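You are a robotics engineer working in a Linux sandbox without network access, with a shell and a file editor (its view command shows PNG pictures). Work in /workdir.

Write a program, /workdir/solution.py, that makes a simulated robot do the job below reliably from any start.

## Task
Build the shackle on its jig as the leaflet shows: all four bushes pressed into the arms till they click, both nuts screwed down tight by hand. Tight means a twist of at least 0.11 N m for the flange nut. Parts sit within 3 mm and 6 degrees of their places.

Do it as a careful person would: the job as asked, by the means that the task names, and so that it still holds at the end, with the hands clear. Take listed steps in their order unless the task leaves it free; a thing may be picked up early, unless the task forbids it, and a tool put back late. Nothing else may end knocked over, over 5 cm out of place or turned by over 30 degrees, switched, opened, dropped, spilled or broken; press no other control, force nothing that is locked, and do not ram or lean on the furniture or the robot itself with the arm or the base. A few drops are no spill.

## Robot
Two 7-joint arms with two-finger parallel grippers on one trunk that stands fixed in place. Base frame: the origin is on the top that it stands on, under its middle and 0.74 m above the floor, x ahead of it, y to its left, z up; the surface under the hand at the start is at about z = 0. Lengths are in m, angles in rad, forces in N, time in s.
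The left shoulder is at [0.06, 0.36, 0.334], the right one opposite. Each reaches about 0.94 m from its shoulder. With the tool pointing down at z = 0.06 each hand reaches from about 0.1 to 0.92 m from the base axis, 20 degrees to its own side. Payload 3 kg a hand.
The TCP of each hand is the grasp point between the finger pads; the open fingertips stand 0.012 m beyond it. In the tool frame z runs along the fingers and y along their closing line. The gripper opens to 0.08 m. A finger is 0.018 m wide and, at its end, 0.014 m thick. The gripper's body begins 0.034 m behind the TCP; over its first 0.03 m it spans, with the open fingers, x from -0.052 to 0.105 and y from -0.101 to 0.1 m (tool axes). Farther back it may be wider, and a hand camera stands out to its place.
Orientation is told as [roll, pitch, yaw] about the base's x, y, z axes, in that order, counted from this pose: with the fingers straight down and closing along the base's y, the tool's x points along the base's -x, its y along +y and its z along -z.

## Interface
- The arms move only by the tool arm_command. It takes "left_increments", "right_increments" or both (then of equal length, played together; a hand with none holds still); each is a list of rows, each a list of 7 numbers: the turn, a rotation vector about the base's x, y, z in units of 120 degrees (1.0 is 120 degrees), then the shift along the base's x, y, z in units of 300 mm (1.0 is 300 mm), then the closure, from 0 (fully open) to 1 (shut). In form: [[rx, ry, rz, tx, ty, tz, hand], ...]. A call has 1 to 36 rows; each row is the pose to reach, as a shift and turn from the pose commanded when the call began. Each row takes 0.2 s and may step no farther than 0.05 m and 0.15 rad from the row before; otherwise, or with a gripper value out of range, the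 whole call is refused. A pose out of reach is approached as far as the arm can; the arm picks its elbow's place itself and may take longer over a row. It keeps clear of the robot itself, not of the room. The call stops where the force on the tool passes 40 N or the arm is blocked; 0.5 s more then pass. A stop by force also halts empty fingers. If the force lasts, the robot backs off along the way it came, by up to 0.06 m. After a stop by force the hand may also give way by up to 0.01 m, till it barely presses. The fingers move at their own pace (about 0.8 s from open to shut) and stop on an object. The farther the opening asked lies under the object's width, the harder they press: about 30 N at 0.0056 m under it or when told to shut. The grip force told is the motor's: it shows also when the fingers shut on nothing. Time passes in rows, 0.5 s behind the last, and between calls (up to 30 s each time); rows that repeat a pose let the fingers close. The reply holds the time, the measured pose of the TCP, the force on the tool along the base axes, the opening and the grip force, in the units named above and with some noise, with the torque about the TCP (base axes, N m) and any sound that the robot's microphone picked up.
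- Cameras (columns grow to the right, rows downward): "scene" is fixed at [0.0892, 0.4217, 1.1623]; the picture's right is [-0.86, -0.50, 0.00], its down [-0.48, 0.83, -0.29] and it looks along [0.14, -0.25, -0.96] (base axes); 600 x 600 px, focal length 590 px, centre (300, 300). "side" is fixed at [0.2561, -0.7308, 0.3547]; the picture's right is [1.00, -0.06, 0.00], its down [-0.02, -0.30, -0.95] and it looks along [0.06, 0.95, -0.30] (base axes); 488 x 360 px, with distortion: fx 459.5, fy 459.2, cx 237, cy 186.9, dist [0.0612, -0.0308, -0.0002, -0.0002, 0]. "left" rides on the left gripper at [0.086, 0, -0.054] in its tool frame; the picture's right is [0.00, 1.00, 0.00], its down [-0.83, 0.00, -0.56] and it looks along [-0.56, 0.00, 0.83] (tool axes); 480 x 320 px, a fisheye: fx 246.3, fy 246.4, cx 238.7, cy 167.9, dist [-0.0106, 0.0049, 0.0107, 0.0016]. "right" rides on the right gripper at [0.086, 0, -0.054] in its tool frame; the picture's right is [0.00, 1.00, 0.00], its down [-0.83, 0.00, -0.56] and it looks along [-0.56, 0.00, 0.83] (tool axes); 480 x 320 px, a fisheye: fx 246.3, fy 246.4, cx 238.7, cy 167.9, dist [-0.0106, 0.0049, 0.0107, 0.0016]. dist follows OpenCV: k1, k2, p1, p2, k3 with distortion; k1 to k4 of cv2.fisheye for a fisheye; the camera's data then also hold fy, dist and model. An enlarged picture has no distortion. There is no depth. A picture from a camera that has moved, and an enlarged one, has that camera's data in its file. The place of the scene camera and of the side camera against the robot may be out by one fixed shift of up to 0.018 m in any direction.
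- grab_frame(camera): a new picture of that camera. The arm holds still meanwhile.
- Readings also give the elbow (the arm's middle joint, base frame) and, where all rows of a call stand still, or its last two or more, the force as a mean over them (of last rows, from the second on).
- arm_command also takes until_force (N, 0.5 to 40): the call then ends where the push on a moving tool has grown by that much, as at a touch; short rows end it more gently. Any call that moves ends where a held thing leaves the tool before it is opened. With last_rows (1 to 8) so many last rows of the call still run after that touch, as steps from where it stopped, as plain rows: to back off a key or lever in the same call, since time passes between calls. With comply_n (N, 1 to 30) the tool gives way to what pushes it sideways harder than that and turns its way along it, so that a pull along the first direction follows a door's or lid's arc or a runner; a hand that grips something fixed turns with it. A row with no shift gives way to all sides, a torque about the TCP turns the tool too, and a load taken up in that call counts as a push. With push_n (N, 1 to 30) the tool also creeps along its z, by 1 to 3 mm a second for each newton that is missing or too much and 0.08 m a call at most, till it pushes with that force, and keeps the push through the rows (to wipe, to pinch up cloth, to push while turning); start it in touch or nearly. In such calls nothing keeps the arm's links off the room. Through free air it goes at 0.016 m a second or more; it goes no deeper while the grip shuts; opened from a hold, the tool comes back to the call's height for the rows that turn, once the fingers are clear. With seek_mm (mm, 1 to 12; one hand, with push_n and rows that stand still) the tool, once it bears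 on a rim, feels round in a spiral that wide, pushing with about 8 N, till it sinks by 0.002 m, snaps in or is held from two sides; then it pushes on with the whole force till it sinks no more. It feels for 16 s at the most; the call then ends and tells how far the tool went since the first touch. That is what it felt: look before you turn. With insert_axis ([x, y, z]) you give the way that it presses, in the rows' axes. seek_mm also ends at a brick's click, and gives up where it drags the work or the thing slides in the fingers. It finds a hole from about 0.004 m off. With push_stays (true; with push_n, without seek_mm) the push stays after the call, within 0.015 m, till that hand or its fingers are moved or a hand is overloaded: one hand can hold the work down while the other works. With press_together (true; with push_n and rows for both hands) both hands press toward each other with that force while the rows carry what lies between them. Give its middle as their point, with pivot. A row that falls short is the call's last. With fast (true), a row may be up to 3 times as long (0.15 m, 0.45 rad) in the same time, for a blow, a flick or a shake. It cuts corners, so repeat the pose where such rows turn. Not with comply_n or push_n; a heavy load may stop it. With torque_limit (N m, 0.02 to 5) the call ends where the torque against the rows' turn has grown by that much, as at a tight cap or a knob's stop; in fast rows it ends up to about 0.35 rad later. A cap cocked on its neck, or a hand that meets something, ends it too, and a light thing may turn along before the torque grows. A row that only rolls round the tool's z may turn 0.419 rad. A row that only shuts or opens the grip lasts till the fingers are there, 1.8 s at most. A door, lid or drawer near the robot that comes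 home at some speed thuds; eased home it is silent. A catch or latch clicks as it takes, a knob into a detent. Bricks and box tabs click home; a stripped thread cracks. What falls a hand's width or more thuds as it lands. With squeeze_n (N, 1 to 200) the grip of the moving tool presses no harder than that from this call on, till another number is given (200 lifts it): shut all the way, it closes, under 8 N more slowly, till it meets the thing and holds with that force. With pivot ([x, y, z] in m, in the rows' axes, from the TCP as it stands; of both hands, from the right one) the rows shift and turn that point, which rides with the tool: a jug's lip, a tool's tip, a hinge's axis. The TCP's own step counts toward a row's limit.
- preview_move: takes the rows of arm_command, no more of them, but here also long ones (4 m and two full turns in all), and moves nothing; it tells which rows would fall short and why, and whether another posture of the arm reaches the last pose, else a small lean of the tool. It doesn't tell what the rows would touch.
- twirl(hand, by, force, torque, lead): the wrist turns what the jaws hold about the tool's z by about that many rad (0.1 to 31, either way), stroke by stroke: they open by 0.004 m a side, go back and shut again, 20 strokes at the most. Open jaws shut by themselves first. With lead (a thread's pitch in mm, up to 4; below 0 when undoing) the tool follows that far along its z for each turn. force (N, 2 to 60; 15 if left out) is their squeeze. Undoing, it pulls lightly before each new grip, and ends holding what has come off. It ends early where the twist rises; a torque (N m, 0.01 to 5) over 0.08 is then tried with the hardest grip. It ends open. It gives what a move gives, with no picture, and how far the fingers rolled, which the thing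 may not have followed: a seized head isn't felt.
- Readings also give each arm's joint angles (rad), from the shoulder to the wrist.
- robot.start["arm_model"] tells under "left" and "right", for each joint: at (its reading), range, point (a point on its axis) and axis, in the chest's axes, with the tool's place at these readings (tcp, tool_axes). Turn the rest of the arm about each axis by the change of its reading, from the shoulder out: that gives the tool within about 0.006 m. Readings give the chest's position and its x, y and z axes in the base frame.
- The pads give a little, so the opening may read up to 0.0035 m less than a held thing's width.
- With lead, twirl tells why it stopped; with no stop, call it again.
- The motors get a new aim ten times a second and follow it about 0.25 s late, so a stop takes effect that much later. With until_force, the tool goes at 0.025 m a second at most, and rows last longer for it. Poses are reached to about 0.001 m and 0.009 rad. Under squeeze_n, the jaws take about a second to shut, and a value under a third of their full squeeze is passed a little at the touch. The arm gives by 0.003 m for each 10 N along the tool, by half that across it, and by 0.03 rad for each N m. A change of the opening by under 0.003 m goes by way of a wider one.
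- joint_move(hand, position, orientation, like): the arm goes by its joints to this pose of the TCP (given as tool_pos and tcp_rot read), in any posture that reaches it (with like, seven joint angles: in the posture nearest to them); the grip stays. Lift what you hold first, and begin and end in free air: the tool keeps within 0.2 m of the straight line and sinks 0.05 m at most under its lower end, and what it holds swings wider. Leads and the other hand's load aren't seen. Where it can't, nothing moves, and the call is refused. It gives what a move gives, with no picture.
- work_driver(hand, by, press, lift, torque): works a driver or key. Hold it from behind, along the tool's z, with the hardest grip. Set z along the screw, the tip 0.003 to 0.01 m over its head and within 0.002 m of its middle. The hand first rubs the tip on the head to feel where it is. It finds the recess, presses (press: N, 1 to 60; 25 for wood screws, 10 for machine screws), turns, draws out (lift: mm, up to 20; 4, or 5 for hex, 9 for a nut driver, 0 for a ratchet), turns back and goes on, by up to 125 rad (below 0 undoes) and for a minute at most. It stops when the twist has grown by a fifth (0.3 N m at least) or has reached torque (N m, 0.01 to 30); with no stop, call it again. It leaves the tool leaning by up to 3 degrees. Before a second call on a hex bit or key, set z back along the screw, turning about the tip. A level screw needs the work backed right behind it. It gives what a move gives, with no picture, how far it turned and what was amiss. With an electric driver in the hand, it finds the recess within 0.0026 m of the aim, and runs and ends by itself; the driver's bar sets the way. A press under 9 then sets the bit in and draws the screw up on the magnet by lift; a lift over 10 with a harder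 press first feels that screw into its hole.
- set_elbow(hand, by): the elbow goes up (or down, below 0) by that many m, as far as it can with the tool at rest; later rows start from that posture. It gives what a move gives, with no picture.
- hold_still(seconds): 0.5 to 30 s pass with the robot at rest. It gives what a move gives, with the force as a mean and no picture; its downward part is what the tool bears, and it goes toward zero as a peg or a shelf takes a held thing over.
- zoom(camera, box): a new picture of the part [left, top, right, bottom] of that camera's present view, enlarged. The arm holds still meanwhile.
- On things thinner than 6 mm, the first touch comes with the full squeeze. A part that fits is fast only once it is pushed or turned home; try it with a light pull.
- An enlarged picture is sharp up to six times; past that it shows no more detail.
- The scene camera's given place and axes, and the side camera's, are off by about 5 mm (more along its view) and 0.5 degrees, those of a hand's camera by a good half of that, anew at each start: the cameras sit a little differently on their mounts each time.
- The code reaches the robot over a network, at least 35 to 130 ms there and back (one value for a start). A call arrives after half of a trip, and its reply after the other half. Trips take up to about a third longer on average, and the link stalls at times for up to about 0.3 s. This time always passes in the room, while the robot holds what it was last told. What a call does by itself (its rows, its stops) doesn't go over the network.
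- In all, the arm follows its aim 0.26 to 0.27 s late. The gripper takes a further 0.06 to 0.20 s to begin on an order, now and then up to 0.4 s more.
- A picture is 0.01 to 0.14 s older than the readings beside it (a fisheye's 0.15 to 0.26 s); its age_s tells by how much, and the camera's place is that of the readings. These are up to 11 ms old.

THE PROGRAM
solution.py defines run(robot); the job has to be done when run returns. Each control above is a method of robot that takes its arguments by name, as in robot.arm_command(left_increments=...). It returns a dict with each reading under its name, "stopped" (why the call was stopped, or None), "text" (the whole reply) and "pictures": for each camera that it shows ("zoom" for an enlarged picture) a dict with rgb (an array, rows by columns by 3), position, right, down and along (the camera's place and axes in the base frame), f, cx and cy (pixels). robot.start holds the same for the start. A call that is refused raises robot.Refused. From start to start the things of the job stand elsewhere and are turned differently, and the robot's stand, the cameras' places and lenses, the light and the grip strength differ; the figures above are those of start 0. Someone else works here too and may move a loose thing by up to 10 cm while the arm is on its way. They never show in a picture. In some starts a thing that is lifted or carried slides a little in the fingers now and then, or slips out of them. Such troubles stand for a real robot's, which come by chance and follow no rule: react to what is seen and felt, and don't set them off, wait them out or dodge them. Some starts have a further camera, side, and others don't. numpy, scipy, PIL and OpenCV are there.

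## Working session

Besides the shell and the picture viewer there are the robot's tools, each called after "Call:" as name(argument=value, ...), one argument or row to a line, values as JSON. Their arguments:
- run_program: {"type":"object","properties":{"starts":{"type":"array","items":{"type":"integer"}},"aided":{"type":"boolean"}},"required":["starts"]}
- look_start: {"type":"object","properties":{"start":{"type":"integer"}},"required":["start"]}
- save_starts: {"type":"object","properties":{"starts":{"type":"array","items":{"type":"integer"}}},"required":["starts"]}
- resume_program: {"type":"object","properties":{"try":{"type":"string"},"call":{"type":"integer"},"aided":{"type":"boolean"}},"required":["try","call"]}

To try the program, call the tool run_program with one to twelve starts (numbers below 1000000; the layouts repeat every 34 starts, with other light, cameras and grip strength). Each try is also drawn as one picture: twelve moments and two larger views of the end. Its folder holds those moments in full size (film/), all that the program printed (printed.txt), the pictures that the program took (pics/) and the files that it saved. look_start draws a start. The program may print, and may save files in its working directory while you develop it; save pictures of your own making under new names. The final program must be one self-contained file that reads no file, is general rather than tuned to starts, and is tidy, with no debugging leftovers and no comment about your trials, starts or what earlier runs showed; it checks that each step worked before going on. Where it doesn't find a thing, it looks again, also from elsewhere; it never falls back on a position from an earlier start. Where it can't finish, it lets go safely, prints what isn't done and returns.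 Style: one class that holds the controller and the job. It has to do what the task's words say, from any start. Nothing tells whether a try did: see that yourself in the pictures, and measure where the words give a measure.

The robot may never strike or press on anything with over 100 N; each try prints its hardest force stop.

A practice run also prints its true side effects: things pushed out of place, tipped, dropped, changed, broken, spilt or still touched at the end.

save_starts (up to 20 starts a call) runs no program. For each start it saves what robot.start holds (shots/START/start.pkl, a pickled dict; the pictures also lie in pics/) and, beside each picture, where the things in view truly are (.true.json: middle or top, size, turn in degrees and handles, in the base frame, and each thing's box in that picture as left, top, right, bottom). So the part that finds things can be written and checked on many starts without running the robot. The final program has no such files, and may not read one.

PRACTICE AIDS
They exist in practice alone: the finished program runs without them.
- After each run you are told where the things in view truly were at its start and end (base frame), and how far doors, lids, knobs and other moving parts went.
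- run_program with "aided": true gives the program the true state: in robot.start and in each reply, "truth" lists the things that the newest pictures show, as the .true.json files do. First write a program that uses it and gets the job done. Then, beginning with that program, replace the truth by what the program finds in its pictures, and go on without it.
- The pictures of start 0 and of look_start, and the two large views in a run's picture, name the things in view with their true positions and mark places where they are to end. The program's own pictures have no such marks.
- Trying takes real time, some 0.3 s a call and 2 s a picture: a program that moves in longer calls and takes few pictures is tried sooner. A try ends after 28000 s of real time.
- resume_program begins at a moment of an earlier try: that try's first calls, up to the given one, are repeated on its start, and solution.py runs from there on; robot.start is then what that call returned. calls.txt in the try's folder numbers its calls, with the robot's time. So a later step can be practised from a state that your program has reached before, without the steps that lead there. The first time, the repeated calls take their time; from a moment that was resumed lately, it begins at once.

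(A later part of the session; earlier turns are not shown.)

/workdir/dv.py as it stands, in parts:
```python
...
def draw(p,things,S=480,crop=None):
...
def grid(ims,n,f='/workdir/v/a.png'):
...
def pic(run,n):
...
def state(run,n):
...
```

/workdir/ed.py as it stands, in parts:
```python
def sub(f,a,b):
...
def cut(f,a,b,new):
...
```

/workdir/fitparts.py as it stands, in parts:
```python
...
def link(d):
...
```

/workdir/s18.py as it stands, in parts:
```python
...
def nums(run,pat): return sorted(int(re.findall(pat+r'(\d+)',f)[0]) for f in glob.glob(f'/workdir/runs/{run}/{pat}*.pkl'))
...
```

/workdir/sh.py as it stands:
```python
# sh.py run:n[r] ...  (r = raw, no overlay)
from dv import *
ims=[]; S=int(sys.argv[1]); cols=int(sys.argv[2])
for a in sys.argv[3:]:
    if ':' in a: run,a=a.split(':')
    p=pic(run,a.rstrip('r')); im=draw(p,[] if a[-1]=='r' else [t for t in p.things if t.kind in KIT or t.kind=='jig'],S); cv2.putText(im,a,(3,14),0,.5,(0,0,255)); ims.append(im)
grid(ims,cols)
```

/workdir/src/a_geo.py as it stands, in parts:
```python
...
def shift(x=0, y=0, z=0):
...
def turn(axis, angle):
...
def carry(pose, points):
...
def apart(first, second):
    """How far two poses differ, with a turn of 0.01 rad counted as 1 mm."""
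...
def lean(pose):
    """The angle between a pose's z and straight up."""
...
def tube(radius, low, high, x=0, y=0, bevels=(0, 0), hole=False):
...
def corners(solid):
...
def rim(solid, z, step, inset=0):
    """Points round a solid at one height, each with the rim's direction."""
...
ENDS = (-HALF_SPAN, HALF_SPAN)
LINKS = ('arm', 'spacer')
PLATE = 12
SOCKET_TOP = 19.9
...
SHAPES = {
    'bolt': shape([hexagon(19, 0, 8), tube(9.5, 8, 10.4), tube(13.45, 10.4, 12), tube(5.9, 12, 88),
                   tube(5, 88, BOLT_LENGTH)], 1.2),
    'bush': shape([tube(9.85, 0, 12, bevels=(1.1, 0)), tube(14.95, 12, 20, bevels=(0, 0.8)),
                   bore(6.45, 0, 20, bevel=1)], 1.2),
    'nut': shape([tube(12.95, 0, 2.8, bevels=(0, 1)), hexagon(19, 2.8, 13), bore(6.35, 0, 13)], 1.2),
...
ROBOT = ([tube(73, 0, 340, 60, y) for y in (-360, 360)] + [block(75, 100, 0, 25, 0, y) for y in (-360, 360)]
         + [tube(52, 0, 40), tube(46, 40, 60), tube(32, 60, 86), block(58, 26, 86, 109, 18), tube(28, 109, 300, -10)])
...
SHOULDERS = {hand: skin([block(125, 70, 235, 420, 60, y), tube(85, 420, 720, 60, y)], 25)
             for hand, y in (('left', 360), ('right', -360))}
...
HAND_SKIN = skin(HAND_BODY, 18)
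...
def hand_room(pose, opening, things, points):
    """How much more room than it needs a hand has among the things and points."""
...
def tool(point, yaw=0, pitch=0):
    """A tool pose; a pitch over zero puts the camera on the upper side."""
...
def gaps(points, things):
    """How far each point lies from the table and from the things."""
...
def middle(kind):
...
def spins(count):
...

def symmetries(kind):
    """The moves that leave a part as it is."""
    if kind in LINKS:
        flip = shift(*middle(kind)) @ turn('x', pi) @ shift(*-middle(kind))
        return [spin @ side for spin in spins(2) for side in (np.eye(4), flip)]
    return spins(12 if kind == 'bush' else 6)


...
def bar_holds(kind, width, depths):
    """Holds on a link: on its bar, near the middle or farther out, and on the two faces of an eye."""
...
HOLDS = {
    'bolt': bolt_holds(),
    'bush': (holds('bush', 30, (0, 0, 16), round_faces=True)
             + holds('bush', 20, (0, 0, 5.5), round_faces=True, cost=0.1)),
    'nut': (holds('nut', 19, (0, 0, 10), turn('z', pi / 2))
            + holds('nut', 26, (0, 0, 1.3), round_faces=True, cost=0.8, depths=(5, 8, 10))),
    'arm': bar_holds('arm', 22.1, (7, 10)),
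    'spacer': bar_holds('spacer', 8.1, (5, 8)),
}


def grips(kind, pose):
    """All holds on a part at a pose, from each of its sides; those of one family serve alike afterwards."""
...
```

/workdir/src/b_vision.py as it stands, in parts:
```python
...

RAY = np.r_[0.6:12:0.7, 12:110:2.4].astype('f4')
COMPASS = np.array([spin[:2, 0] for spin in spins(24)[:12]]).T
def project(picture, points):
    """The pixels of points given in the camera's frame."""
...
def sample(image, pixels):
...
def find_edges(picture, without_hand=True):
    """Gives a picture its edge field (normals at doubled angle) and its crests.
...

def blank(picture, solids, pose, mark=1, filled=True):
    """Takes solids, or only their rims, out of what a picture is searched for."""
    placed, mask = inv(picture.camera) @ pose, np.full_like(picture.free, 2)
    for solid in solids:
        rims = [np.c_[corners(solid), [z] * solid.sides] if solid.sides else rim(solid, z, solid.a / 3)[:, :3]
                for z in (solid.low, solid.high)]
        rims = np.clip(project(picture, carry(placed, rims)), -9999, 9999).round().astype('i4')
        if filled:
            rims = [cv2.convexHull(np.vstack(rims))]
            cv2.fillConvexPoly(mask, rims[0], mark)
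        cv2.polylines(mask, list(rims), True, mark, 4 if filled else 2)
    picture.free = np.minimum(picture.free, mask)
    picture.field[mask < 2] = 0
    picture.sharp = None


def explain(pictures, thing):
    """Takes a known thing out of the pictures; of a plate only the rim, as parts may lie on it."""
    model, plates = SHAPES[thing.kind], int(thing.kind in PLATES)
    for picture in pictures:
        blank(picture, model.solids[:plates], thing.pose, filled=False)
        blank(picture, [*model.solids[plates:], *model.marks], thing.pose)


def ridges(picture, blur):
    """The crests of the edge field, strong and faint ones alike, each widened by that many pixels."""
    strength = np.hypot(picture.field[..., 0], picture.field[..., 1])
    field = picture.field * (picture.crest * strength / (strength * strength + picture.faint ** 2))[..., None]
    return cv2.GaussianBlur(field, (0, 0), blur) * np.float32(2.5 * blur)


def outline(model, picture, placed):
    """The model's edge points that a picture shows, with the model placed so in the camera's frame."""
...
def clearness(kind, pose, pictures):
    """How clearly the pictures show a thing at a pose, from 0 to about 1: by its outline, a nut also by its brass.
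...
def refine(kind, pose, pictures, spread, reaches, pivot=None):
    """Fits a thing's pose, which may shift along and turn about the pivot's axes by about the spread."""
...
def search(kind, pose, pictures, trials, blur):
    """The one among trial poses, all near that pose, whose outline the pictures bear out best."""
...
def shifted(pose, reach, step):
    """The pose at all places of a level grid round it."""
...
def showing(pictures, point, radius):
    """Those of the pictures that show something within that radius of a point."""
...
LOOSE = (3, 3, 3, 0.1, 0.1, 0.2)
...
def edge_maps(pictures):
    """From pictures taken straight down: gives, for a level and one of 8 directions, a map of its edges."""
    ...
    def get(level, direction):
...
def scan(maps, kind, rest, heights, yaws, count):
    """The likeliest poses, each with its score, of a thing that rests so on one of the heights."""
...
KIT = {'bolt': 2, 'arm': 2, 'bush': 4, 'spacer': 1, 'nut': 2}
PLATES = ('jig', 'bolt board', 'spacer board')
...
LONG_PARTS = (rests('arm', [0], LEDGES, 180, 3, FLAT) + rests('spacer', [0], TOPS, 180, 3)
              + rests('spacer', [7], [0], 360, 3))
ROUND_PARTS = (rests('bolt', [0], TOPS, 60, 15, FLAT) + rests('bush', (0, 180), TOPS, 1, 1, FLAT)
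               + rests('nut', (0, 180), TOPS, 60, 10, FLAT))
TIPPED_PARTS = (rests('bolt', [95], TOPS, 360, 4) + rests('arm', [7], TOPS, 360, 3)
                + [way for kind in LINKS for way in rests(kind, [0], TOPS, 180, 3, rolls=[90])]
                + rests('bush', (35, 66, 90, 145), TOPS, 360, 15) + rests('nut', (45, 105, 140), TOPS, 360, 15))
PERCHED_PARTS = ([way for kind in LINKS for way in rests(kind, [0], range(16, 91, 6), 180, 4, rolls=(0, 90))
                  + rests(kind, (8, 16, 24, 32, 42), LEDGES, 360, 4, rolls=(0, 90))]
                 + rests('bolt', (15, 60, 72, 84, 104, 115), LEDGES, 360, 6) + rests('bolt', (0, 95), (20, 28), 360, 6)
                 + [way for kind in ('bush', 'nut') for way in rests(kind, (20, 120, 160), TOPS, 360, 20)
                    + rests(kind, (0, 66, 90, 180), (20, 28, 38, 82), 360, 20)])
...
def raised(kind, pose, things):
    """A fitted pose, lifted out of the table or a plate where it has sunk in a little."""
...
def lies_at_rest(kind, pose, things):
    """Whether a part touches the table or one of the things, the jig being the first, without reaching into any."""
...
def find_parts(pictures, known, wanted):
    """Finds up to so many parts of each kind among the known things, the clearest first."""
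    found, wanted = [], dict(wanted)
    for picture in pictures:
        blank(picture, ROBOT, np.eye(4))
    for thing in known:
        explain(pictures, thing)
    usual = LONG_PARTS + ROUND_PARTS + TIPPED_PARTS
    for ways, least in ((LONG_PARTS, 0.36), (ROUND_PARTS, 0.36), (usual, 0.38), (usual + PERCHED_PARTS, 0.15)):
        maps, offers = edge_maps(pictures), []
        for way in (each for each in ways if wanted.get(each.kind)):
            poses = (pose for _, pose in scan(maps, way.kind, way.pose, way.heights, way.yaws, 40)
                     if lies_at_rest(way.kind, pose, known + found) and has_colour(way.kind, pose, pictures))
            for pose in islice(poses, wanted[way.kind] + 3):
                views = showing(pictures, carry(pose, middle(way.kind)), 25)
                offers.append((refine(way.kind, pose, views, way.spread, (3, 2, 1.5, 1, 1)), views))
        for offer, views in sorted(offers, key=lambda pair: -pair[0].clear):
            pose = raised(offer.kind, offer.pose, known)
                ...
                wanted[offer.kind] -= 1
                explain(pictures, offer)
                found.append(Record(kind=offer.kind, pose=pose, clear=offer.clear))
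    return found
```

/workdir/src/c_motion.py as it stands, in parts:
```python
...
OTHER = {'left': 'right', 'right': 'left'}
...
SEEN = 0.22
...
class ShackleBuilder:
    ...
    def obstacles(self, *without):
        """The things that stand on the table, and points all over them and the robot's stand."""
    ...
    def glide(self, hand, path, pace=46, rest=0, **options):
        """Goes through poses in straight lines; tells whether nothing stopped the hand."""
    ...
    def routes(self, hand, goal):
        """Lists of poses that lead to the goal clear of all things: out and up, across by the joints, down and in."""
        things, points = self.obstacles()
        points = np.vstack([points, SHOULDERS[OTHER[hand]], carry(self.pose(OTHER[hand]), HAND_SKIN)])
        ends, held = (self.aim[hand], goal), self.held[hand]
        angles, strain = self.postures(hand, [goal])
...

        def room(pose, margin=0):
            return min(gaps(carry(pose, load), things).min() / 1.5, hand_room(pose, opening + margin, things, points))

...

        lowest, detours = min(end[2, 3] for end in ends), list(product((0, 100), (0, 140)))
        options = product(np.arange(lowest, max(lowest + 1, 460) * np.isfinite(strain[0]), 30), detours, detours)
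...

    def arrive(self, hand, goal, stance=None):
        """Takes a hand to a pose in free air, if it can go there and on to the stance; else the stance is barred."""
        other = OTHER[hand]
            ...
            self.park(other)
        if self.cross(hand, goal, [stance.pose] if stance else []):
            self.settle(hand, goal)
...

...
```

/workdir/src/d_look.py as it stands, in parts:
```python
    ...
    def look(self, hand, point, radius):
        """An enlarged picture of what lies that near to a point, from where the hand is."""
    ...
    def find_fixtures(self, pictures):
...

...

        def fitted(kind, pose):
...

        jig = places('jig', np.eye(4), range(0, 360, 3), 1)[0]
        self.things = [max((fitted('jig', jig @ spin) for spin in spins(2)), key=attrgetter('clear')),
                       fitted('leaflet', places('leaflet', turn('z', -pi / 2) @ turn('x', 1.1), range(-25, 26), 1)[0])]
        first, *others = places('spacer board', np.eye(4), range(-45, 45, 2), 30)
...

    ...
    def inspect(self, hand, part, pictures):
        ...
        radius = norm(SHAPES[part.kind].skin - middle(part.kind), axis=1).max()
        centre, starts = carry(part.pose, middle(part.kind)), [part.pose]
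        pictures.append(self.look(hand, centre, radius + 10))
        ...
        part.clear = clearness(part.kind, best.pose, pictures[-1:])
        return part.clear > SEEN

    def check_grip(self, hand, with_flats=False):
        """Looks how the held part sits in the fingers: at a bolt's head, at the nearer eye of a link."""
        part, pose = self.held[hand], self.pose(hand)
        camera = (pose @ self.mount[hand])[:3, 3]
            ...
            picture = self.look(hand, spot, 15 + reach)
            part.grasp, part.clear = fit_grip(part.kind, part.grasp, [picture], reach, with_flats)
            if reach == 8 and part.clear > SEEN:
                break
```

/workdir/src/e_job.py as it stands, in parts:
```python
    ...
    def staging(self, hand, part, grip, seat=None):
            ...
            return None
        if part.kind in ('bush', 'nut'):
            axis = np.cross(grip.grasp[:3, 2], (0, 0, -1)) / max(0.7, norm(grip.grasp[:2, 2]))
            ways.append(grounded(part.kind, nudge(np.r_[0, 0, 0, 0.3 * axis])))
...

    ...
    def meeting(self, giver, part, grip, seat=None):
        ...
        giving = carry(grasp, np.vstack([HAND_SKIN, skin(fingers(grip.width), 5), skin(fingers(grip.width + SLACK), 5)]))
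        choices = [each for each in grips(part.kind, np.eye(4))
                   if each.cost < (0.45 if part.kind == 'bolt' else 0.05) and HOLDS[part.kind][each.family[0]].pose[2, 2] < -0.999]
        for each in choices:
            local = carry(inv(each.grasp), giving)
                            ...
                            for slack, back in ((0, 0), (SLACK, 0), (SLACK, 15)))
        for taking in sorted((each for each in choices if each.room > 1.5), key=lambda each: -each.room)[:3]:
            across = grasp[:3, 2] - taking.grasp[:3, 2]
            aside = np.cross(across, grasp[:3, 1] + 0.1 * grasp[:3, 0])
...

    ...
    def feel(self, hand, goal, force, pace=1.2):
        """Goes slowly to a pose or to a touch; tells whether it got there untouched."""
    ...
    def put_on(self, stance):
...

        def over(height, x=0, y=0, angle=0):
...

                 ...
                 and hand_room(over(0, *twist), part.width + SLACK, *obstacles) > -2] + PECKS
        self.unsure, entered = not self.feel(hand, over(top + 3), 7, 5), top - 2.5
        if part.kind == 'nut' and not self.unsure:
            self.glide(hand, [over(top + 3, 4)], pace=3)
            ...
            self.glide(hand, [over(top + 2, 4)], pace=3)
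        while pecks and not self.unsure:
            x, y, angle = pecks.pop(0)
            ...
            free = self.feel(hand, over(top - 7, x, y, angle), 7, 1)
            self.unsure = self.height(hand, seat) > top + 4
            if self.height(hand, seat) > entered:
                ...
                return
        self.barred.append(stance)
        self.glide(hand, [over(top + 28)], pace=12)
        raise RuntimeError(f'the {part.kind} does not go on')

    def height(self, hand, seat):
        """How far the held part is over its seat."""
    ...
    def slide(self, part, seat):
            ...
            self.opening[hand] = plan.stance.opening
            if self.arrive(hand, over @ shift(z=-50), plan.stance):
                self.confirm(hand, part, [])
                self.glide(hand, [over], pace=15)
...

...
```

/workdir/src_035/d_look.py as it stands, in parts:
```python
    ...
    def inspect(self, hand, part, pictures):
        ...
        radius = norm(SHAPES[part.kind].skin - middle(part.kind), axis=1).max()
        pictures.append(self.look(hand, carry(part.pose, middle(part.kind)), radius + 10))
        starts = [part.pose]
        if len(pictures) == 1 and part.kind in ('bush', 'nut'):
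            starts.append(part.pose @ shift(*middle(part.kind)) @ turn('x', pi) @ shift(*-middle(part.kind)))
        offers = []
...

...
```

```bash
cd /workdir && grep "find_loose" runs/039_start111/log.txt | head -5 | sed 's/.*parts//' | cut -c50-; python sh.py 400 4 039_start111:206 496 500 282 039_start110:444 458 458r 510 2>&1 | tail -1;  grep -A12 "^#504 TROUBLE" runs/039_start110/log.txt | cut -c1-130; python - <<'E'
from s18 import *
import collections
R=collections.defaultdict(list)
for run in sorted(os.listdir('runs')):
    if run[:3] not in('037','038','039'): continue
    for l in open(f'runs/{run}/log.txt'):
        m=re.search(r'inspect (\w+) .*lean([\d.]+).*clear(.*)',l)
        if m and float(m[3])>.12: R[m[1],20<float(m[2])<160].append(float(m[3]))
for k in sorted(R): print(k,len(R[k]),np.sort(R[k])[:9],np.median(R[k]))
E
```

```text
7:0.61 ar0:0.58 nu0:0.73 bu0:0.67 bu0:0.63 bu0:0.62 bo0:0.60 nu0:0.60 bu0:0.52 bo0:0.49
0:0.59 ar0:0.53 nu0:0.76 bu0:0.64 bu0:0.63 bu0:0.62 nu0:0.59 bu0:0.50 bo0:0.45
0:0.59 ar0:0.58 nu0:0.64 nu0:0.62 bu0:0.62 bu0:0.60 bu0:0.59 bu0:0.51 bo0:0.51
0:0.62 ar0:0.58 nu0:0.71 bu0:0.65 nu0:0.61 bu0:0.61 bu0:0.61 bu0:0.51 bo0:0.48
0:0.58 ar0:0.55 nu0:0.76 bu0:0.65 bu0:0.62 bu0:0.61 nu0:0.60 bu0:0.50 bo0:0.48
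#504 TROUBLE step 1 the bolt does not go on
checkpoint 504
#512 t859 c2.0 check_grip [-0.4  -0.04 -0.18] [ 0.  -0.1  0. ] clear0.14
  #514 touch3 [-436.22  -36.84   17.07] miss [ 2.49 -0.67  7.6 ]
#516 t868 c6.0 put_down [ 424.4 -243.3]
#516 t868 c3.9 plan_pick right w12 tilt6 rel90 cost2.06
#524 t891 c0.2 inspect bolt [ 336.   -232.11   16.28] lean96.8 yaw164.9 d[1.16 2.56 0.47] clear0.38
#524 t891 c3.1 plan_pick right w12 tilt7 rel90 cost1.23
#528 t898 c0.2 inspect bolt [ 336.02 -232.16   16.02] lean96.2 yaw163.0 d[ 0.08 -0.05  0.22] clear0.37
#528 t898 c2.5 plan_pick right w12 tilt6 rel90 cost1.21
#534 t907 c0.0 take bolt True 10.4
#542 t924 c0.5 check_grip [-0.02 -0.02  1.32] [-0.  -0.3  0. ] clear0.32
#546 t931 c0.0 take bolt True 10.9
('arm', False) 175 [0.16 0.17 0.18 0.18 0.19 0.2  0.2  0.21 0.21] 0.47
('arm', True) 4 [0.26 0.32 0.34 0.35] 0.33
('bolt', False) 186 [0.3  0.31 0.31 0.32 0.33 0.33 0.33 0.33 0.33] 0.4
('bolt', True) 35 [0.19 0.31 0.34 0.35 0.37 0.37 0.37 0.37 0.37] 0.41
('bush', False) 232 [0.24 0.31 0.46 0.46 0.47 0.48 0.48 0.48 0.49] 0.56
('bush', True) 20 [0.44 0.45 0.47 0.48 0.48 0.49 0.49 0.5  0.51] 0.51
('nut', False) 124 [0.5  0.51 0.58 0.6  0.61 0.62 0.63 0.63 0.64] 0.69
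('nut', True) 18 [0.33 0.35 0.37 0.4  0.41 0.42 0.51 0.52 0.55] 0.555
('spacer', False) 109 [0.17 0.17 0.17 0.17 0.18 0.18 0.18 0.18 0.25] 0.42
('spacer', True) 17 [0.2  0.22 0.28 0.28 0.29 0.3  0.3  0.32 0.33] 0.33
```

```bash
cd /workdir && cat > s27.py <<'E'
from s18 import *
run='039_start111'
b=state(run,186); P=[pic(run,n) for n in nums(run,'pic') if 141<n<=186][:24]
T=[t for t in pic(run,500).things if t.kind=='bolt' and lean(t.pose)>1][0].pose
known=[t for t in b.things]
for p in P: blank(p,ROBOT,np.eye(4))
for t in known: explain(P,t)
V=showing(P,carry(T,middle('bolt')),25)
print(T,clearness('bolt',T,V),lies_at_rest('bolt',T,known),gaps(carry(T,SHAPES['bolt'].skin),known).min(), carry(T,SHAPES['bolt'].skin)[:,2].min())
r=refine('bolt',T,V,LOOSE,(3,2,1.5,1,1)); print(r.clear,r.pose[:3,3])
maps=edge_maps(P)
for way in TIPPED_PARTS+PERCHED_PARTS:
    if way.kind=='bolt':
        for i,(s,pose) in enumerate(scan(maps,'bolt',way.pose,way.heights,way.yaws,40)):
            if norm(carry(pose,middle('bolt'))[:2]-carry(T,middle('bolt'))[:2])<15: print(round(np.degrees(lean(way.pose))),way.heights,i,round(s,2),pose[:3,3],pose[:3,2],lies_at_rest('bolt',pose,known),gaps(carry(pose,SHAPES['bolt'].skin),known).min())
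ims=[]
for p in V[:4]:
    u,v=project(p,carry(inv(p.camera),carry(T,middle('bolt')))).astype(int)
    im=draw(p,[],480*2); im=np.pad(im,((400,400),(400,400),(0,0))); ims.append(im[v*2+400-200:v*2+400+200,u*2+400-200:u*2+400+200])
grid(ims,4)
E
python s27.py
```

```text
[[ -0.04   0.84   0.55 296.05]
 [  0.13   0.55  -0.83  50.37]
 [ -0.99   0.03  -0.13  29.52]
 [  0.     0.     0.     1.  ]] 0.046143959014068064 True 0.0151624240599606 12.299842928212975
0.050286797326448224 [296.48  50.98  31.27]
95 (0, 12) 6 0.22 [348.   -41.01  14.44] [-0.44  0.9  -0.09] False -5.908313332975506
95 (0, 12) 16 0.2 [302.    55.01  26.44] [ 0.44 -0.9  -0.09] True -2.9211733218902616
60 (0, 12, 20) 0 0.24 [344.13 -32.23   8.23] [-0.35  0.79  0.5 ] False -5.852510594728456
60 (0, 12, 20) 12 0.19 [347.48  -0.54   8.23] [-0.64  0.58  0.5 ] False -5.754080627660862
72 (0, 12, 20) 0 0.24 [345.72 -37.79   9.58] [-0.39  0.87  0.31] False -5.885251393229011
72 (0, 12, 20) 19 0.18 [351.24   0.4    9.58] [-0.77  0.56  0.31] False -5.605872542915348
84 (0, 12, 20) 5 0.23 [348.77 -37.45  12.29] [-0.5   0.86  0.1 ] False -5.85666281198742
104 (0, 12, 20) 24 0.19 [305.92  54.6   39.01] [ 0.39 -0.89 -0.24] True 1.164135977482772e-05
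95 (20, 28) 24 0.19 [344.56 -41.68  34.44] [-0.41  0.91 -0.09] True 0.9957012712037638
```

View /workdir/v/a.png

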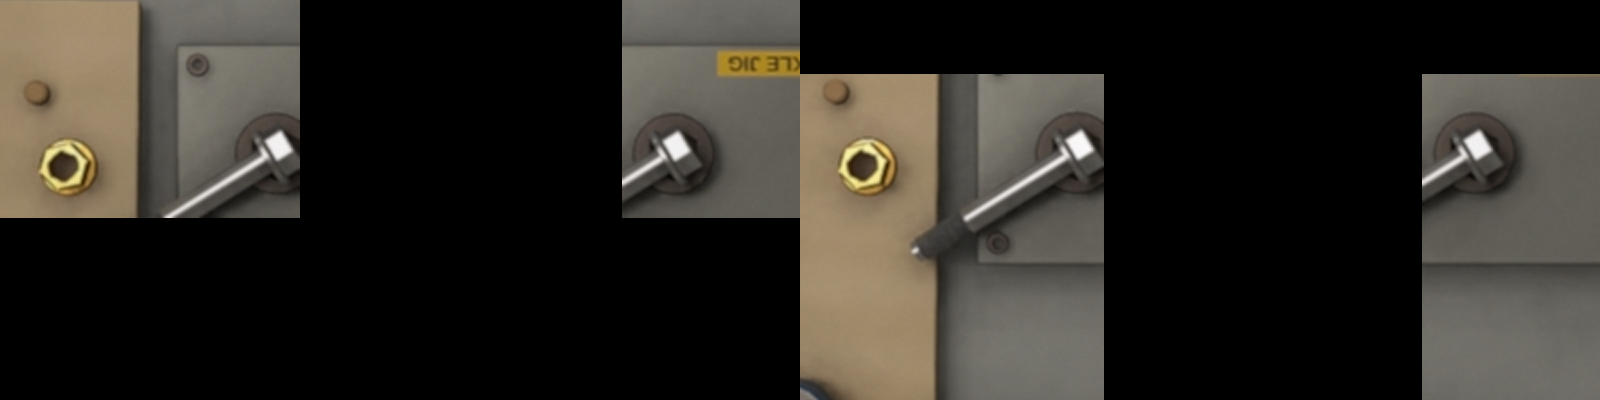

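```bash
cd /workdir && cat > e2.py <<'E'
from ed import *
# geometry
sub('a_geo.py','''def symmetries(kind):
    """The moves that leave a part as it is."""
    if kind in LINKS:
        flip = shift(*middle(kind)) @ turn('x', pi) @ shift(*-middle(kind))
        return [spin @ side for spin in spins(2) for side in (np.eye(4), flip)]
    return spins(12 if kind == 'bush' else 6)
''','''def flip(kind):
    """The move that turns a part upside down."""
    return shift(*middle(kind)) @ turn('x', pi) @ shift(*-middle(kind))


def symmetries(kind):
    """The moves that leave a part as it is. An arm takes its bushes from one side only."""
    if kind == 'spacer':
        return [spin @ side for spin in spins(2) for side in (np.eye(4), flip(kind))]
    return spins({'arm': 2, 'bush': 12}.get(kind, 6))
''')
sub('a_geo.py','''    'spacer': bar_holds('spacer', 8.1, (5, 8)),
}
''','''    'spacer': bar_holds('spacer', 8.1, (5, 8)),
}
HOLDS['arm'] += [Record(**{**vars(hold), 'pose': flip('arm') @ hold.pose}) for hold in HOLDS['arm']]
''')
sub('a_geo.py',"LINKS = ('arm', 'spacer')\n","LINKS, RINGS = ('arm', 'spacer'), ('bush', 'nut')\n")
# vision
cut('b_vision.py','def blank(','def ridges(','''def mask_out(picture, lines, thickness, mark=1, filled=False):
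    """Takes lines, given in the camera's frame, out of what a picture is searched for; filled, their hulls too."""
    mask = np.full_like(picture.free, 2)
    for pixels in (np.clip(project(picture, line), -9999, 9999).round().astype('i4') for line in lines):
        if filled:
            pixels = cv2.convexHull(pixels)
            cv2.fillConvexPoly(mask, pixels, mark)
        cv2.polylines(mask, [pixels], True, mark, thickness)
    picture.free = np.minimum(picture.free, mask)
    picture.field[mask < 2] = 0
    picture.sharp = None


def rims(solid):
    """The lower and the upper rim of a solid, as polygons."""
    return [np.c_[corners(solid), [z] * solid.sides] if solid.sides else rim(solid, z, solid.a / 3)[:, :3]
            for z in (solid.low, solid.high)]


def blank(picture, solids, pose, mark=1):
    """Takes solids out of what a picture is searched for."""
    mask_out(picture, [carry(inv(picture.camera) @ pose, np.vstack(rims(solid))) for solid in solids], 4, mark, True)


def explain(pictures, thing, wholly):
    """Takes a known thing out of the pictures, wholly or just its outline. Of a plate it is only ever the rim."""
    model, plates = SHAPES[thing.kind], int(thing.kind in PLATES)
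    for picture in showing(pictures, thing.pose[:3, 3], 220):
        placed = inv(picture.camera) @ thing.pose
        mask_out(picture, [carry(placed, line) for solid in model.solids[:plates] for line in rims(solid)], 2)
        if wholly or thing.kind == 'leaflet':
            blank(picture, [*model.solids[plates:], *model.marks], thing.pose)
        else:
            edges = outline(model, picture, placed)[:, None]
            mask_out(picture, carry(placed, edges[..., :3] + edges[..., 3:] * model.step * ((-0.5,), (0.5,))), 2)


''')
sub('b_vision.py','''    for picture in pictures:
        blank(picture, ROBOT, np.eye(4))
    for thing in known:
        explain(pictures, thing)
    usual = LONG_PARTS + ROUND_PARTS + TIPPED_PARTS
    for ways, least in ((LONG_PARTS, 0.36), (ROUND_PARTS, 0.36), (usual, 0.38), (usual + PERCHED_PARTS, 0.15)):
        maps, offers = edge_maps(pictures), []
''','''    for ways, least, wholly in ((LONG_PARTS, 0.36, True), (ROUND_PARTS, 0.45, True), (USUAL_PARTS, 0.38, True),
                                (USUAL_PARTS + PERCHED_PARTS, 0.15, False)):
        if not any(wanted.values()):
            break
        for picture in pictures:
            blank(find_edges(picture), ROBOT, np.eye(4))
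        for thing in known + found:
            explain(pictures, thing, wholly)
        maps, offers = edge_maps(pictures), []
''')
sub('b_vision.py',"                explain(pictures, offer)\n","                explain(pictures, offer, wholly)\n")
sub('b_vision.py',"PERCHED_PARTS = (","USUAL_PARTS = LONG_PARTS + ROUND_PARTS + TIPPED_PARTS\nPERCHED_PARTS = (")
sub('b_vision.py',"[way for kind in ('bush', 'nut') for way","[way for kind in RINGS for way")
s=open('/workdir/src/b_vision.py').read().rstrip('\n')+'''


# ---------------------------------------------------------------- close looks

def right_way_round(pose, pictures):
    """An arm's pose, turned over if need be: its eyes are of bare metal on top and blue underneath."""
    votes = 0
    for picture, x in product(pictures, ENDS):
        placed = inv(picture.camera) @ pose
        way = inv(placed)[:3, 3] - (x, 0, 7)
        pixels = project(picture, carry(placed, rim(tube(13.7, 0, 14, x), 14 * (way[2] > 0), 2)[:, :3]))
        red, _, blue = sample(picture.rgb, pixels)[sample(picture.free, pixels) > 0].T
        votes += (way[2] / norm(way)) ** 3 * ((blue > 1.6 * red) - 0.6).sum()
    return pose @ flip('arm') if votes > 0.2 else pose


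def fit_closely(kind, pose, pictures):
    """Fits a part to close pictures; with a single one, it may be some way from the pose."""
    if len(pictures) == 1:
        pose = search(kind, pose, pictures, shifted(pose, 7, 0.7), 0.6)
    if kind == 'nut':
        pose = search(kind, pose, pictures, [pose @ turn('z', angle) for angle in radians(range(-30, 30, 2))], 0.3)
    level = min(lean(pose), pi - lean(pose)) < 0.02 and kind != 'spacer'
    spread = (1, 1, 0.1, 0.002, 0.002, 0.05) if level else (1, 1, 1, 0.05, 0.05, 0.05)
    return refine(kind, pose, pictures, spread, (2, 1.5, 1, 0.7, 0.5, 0.4))


def find_anew(kind, pose, pictures):
    """The pose that close pictures show for a part, which may be upside down or, if small, have tipped."""
    starts = [pose, pose @ flip(kind)] if kind in RINGS and len(pictures) == 1 else [pose]
    best = max((fit_closely(kind, start, pictures) for start in starts), key=CLEAR)
    if kind in RINGS and best.clear < 0.43:
        place = shift(*carry(pose, middle(kind))[:2], carry(pose, SHAPES[kind].skin)[:, 2].min())
        others = [fit_closely(kind, place @ turn('z', yaw) @ way.pose, pictures)
                  for way in USUAL_PARTS if way.kind == kind for yaw in way.yaws[::2]]
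        best = max([best] + [other for other in others if other.clear > 0.43], key=CLEAR)
    return right_way_round(best.pose, pictures) if kind == 'arm' else best.pose


'''
s=s.replace("key=attrgetter('clear')","key=CLEAR").replace("RAY = np.r_","CLEAR = attrgetter('clear')\nRAY = np.r_")
open('/workdir/src/b_vision.py','w').write(s)
sub('d_look.py',"key=attrgetter('clear')),\n                       fitted('leaflet'","key=CLEAR),\n                       fitted('leaflet'")
cut('d_look.py',"        centre, starts = carry(part.pose","        return part.clear > SEEN",'''        pictures.append(self.look(hand, carry(part.pose, middle(part.kind)), radius + 10))
        pose = find_anew(part.kind, part.pose, pictures)
        part.pose, part.clear = raised(part.kind, pose, self.things), clearness(part.kind, pose, pictures[-1:])
''')
sub('d_look.py','''    def check_grip(self, hand, with_flats=False):
        """Looks how the held part sits in the fingers: at a bolt's head, at the nearer eye of a link."""
''','''    def check_grip(self, hand, for_seating=False):
        """Looks how the held part sits in the fingers: at a bolt's head, at the nearer eye of a link.

        For seating, it also counts how a bolt's head is turned and which side of an arm is up.
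        """
''')
sub('d_look.py','''[picture], reach, with_flats)
            if reach == 8 and part.clear > SEEN:
                break''','''[picture], reach, for_seating)
            if reach == 8 and part.clear > SEEN:
                break
        if for_seating and part.kind == 'arm':
            part.grasp = inv(right_way_round(pose @ inv(part.grasp), [picture])) @ pose''')
# motion
sub('c_motion.py','''        things, points = self.obstacles()
        points = np.vstack([points, SHOULDERS[OTHER[hand]], carry(self.pose(OTHER[hand]), HAND_SKIN)])
''','''        things, standing = self.obstacles()
        points = np.vstack([standing, SHOULDERS[OTHER[hand]], carry(self.pose(OTHER[hand]), HAND_SKIN)])
''')
cut('c_motion.py',"        def room(pose, margin=0):","        lowest, detours =",'''        def room(pose, cloud, margin=0):
            return min(gaps(carry(pose, load), things).min() / 1.5, hand_room(pose, opening + margin, things, cloud))

        def free(pose):
            margin = min(18, *(apart(pose, end) / 5 - 3 for end in ends))
            return room(pose, points, max(0, margin)) > margin

        @cache
        def leg(end, height, back, ahead):
            poses = [ends[end], ends[end] @ shift(z=-back)]
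            poses.append(shift(ahead, 0, max(0, height - poses[1][2, 3])) @ poses[1])
            tight = min(0, room(poses[0], standing))
            clear = all(room(pose, standing) > tight * max(0, 1 - apart(pose, poses[0]) / 40) - 2
                        for i in (0, 1) for pose in np.linspace(poses[i], poses[i + 1], 11)[1:])
            return poses if clear else None

''')
sub('c_motion.py','''    def arrive(self, hand, goal, stance=None):
        """Takes a hand to a pose in free air, if it can go there and on to the stance; else the stance is barred."""''','''    def arrive(self, hand, goal, stance=None, beyond=()):
        """Takes a hand to a pose in free air, if it can go on to the stance and beyond; else the stance is barred."""''')
sub('c_motion.py',"[stance.pose] if stance else []","[stance.pose, *beyond] if stance else []")
# job
sub('e_job.py',"        if part.kind in ('bush', 'nut'):\n            axis","        if part.kind in RINGS:\n            axis")
sub('e_job.py','''        choices = [each for each in grips(part.kind, np.eye(4))
                   if each.cost < (0.45 if part.kind == 'bolt' else 0.05) and HOLDS[part.kind][each.family[0]].pose[2, 2] < -0.999]
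''','''        choices = [each for each in grips(part.kind, np.eye(4)) if each.cost < (0.05 if part.kind in RINGS else 0.45)
                   and HOLDS[part.kind][each.family[0]].pose[2, 2] < -0.999]
''')
sub('e_job.py',"        for taking in sorted((each for each in choices if each.room > 1.5), key=lambda each: -each.room)[:3]:\n",
"        choices.sort(key=lambda each: each.cost - min(each.room, 8) / 10)\n        for taking in [each for each in choices if each.room > 1.5][:3]:\n")
sub('e_job.py','''        self.barred.append(stance)
        self.glide(hand, [over(top + 28)], pace=12)
''','''        self.unsure, self.barred = True, self.barred + [stance]
        self.glide(hand, [over(top + 28)], pace=12)
''')
sub('e_job.py',"        self.unsure, entered = not self.feel(hand, over(top + 3), 7, 5), top - 2.5\n        if part.kind == 'nut' and not self.unsure:","        blocked, entered = not self.feel(hand, over(top + 3), 7, 5), top - 2.5\n        if part.kind == 'nut' and not blocked:")
sub('e_job.py',"while pecks and not self.unsure:","while pecks and not blocked:")
sub('e_job.py',"self.unsure = self.height(hand, seat) > top + 4","blocked = self.height(hand, seat) > top + 4")
sub('e_job.py','''            if self.arrive(hand, over @ shift(z=-50), plan.stance):
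''','''            beyond = [plan.stroke @ plan.stance.pose, plan.stroke @ over @ shift(z=-50)]
            if self.arrive(hand, over @ shift(z=-50), plan.stance, beyond):
''')
E
python e2.py && ./mk.sh && cat > s28.py <<'E'
from s18 import *
def votes(pose,pictures):
    v=0;R=[]
    for picture, x in product(pictures, ENDS):
        placed = inv(picture.camera) @ pose
        way = inv(placed)[:3, 3] - (x, 0, 7)
        pixels = project(picture, carry(placed, rim(tube(13.7, 0, 14, x), 14 * (way[2] > 0), 2)[:, :3]))
        red, _, blue = sample(picture.rgb, pixels)[sample(picture.free, pixels) > 0].T
        v += (way[2] / norm(way)) ** 3 * ((blue > 1.6 * red) - 0.6).sum()
        if len(red)>5: R.append((round(way[2]/norm(way),2),round(np.median(blue/(red+.5)),2)))
    return round(v,1),np.array(R).tolist()
A=[]
for run in sorted(os.listdir('runs')):
    if run[:3] not in('037','038','039'): continue
    for l in open(f'runs/{run}/log.txt'):
        if 'inspect arm' in l or 'check_grip' in l:
            n=int(l.split()[0][1:])
            if not os.path.exists(f'runs/{run}/pic{n}.pkl'): continue
            p=pic(run,n); c=lambda t:np.abs(project(p,carry(inv(p.camera),carry(t.pose,middle(t.kind))))-240).max()
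            t=min((t for t in p.things if t.kind in KIT),key=c if 'inspect' in l else lambda t:norm(carry(t.pose,middle(t.kind))-p.tool[:3,3]))
            if t.kind!='arm': continue
            pose=fit_closely('arm',t.pose,[p]).pose if 'inspect' in l else t.pose
            v,R=votes(pose,[p]); A.append((v,run,n,l.split()[3],round(np.degrees(lean(pose))),R))
A.sort(key=lambda a:-a[0]); print(len(A))
for a in A[:42]: print(a)
E
python s28.py
```

```text
210
(np.float64(24.8), '039_start107', 524, 'inspect', 0, [[0.99, 2.16], [0.78, 2.43]])
(np.float64(20.0), '039_start111', 1080, 'inspect', 0, [[0.98, 2.23], [0.79, 3.43]])
(np.float64(19.2), '039_start107', 528, 'inspect', 0, [[0.98, 2.28], [0.62, 2.73]])
(np.float64(18.8), '039_start111', 1076, 'inspect', 0, [[0.99, 1.8], [0.91, 2.96]])
(np.float64(18.1), '039_start107', 464, 'inspect', 0, [[0.87, 2.34], [0.74, 2.53]])
(np.float64(14.5), '039_start107', 539, 'check_grip', 0, [[0.95, 2.49]])
(np.float64(11.1), '039_start111', 1091, 'check_grip', 1, [[0.99, 2.21]])
(np.float64(0.0), '039_start125', 608, 'inspect', 92, [[0.0, 1.62], [0.0, 1.74]])
(np.float64(-0.0), '039_start125', 612, 'inspect', 92, [[0.01, 1.51], [0.01, 2.05]])
(np.float64(0.0), '039_start125', 626, 'check_grip', 49, [[0.0, 1.89]])
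(np.float64(-3.4), '039_start125', 498, 'inspect', 89, [[-0.44, 2.04], [-0.48, 1.97]])
(np.float64(-3.5), '039_start125', 551, 'inspect', 90, [[-0.47, 2.18], [-0.45, 1.88]])
(np.float64(-5.2), '038_start97', 438, 'check_grip', 0, [[0.17, 0.88], [0.58, 0.83]])
(np.float64(-6.8), '039_start113', 552, 'check_grip', 0, [[0.64, 0.91]])
(np.float64(-9.2), '039_start135', 306, 'check_grip', 0, [[0.87, 0.9]])
(np.float64(-10.4), '039_start108', 255, 'check_grip', 0, [[0.84, 0.85]])
(np.float64(-14.0), '038_start97', 429, 'inspect', 0, [[0.37, 0.83], [0.79, 0.8]])
(np.float64(-14.0), '039_start113', 542, 'inspect', 0, [[0.79, 0.89], [0.39, 0.92]])
(np.float64(-14.0), '039_start135', 333, 'check_grip', 0, [[0.82, 0.9]])
(np.float64(-14.6), '037_start85', 174, 'check_grip', 0, [[0.83, 0.84]])
(np.float64(-14.7), '038_start101', 529, 'check_grip', 0, [[0.83, 0.83]])
(np.float64(-14.9), '037_start69', 198, 'check_grip', 0, [[0.83, 1.01]])
(np.float64(-14.9), '037_start88', 436, 'check_grip', 0, [[0.83, 0.82]])
(np.float64(-14.9), '038_start90', 200, 'check_grip', 0, [[0.83, 0.93]])
(np.float64(-15.0), '037_start84', 319, 'check_grip', 0, [[0.83, 0.8]])
(np.float64(-15.0), '038_start89', 313, 'check_grip', 0, [[0.84, 0.91]])
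(np.float64(-15.0), '039_start106', 172, 'check_grip', 0, [[0.83, 0.95]])
(np.float64(-15.2), '037_start53', 178, 'check_grip', 0, [[0.84, 0.88]])
(np.float64(-15.2), '039_start107', 803, 'inspect', 0, [[0.99, 0.75], [0.84, 2.3]])
(np.float64(-15.3), '037_start49', 266, 'check_grip', 0, [[0.84, 0.86]])
(np.float64(-15.3), '039_start107', 864, 'inspect', 0, [[0.99, 0.74], [0.83, 2.3]])
(np.float64(-15.3), '039_start108', 276, 'check_grip', 0, [[0.84, 0.83]])
(np.float64(-15.3), '039_start135', 716, 'check_grip', 0, [[0.84, 0.95]])
(np.float64(-15.4), '038_start75', 508, 'check_grip', 0, [[0.84, 0.99]])
(np.float64(-15.5), '037_start53', 305, 'check_grip', 0, [[0.84, 0.87]])
(np.float64(-15.5), '038_start94', 198, 'check_grip', 0, [[0.84, 0.87]])
(np.float64(-15.5), '039_start110', 687, 'check_grip', 0, [[0.84, 0.83]])
(np.float64(-15.7), '037_start70', 182, 'check_grip', 0, [[0.85, 0.86]])
(np.float64(-15.7), '037_start71', 173, 'check_grip', 0, [[0.85, 0.88]])
(np.float64(-15.7), '039_start114', 193, 'check_grip', 0, [[0.85, 0.93]])
(np.float64(-15.8), '038_start92', 740, 'check_grip', 0, [[0.85, 0.88]])
(np.float64(-15.8), '038_start97', 257, 'check_grip', 0, [[0.85, 0.76]])
```

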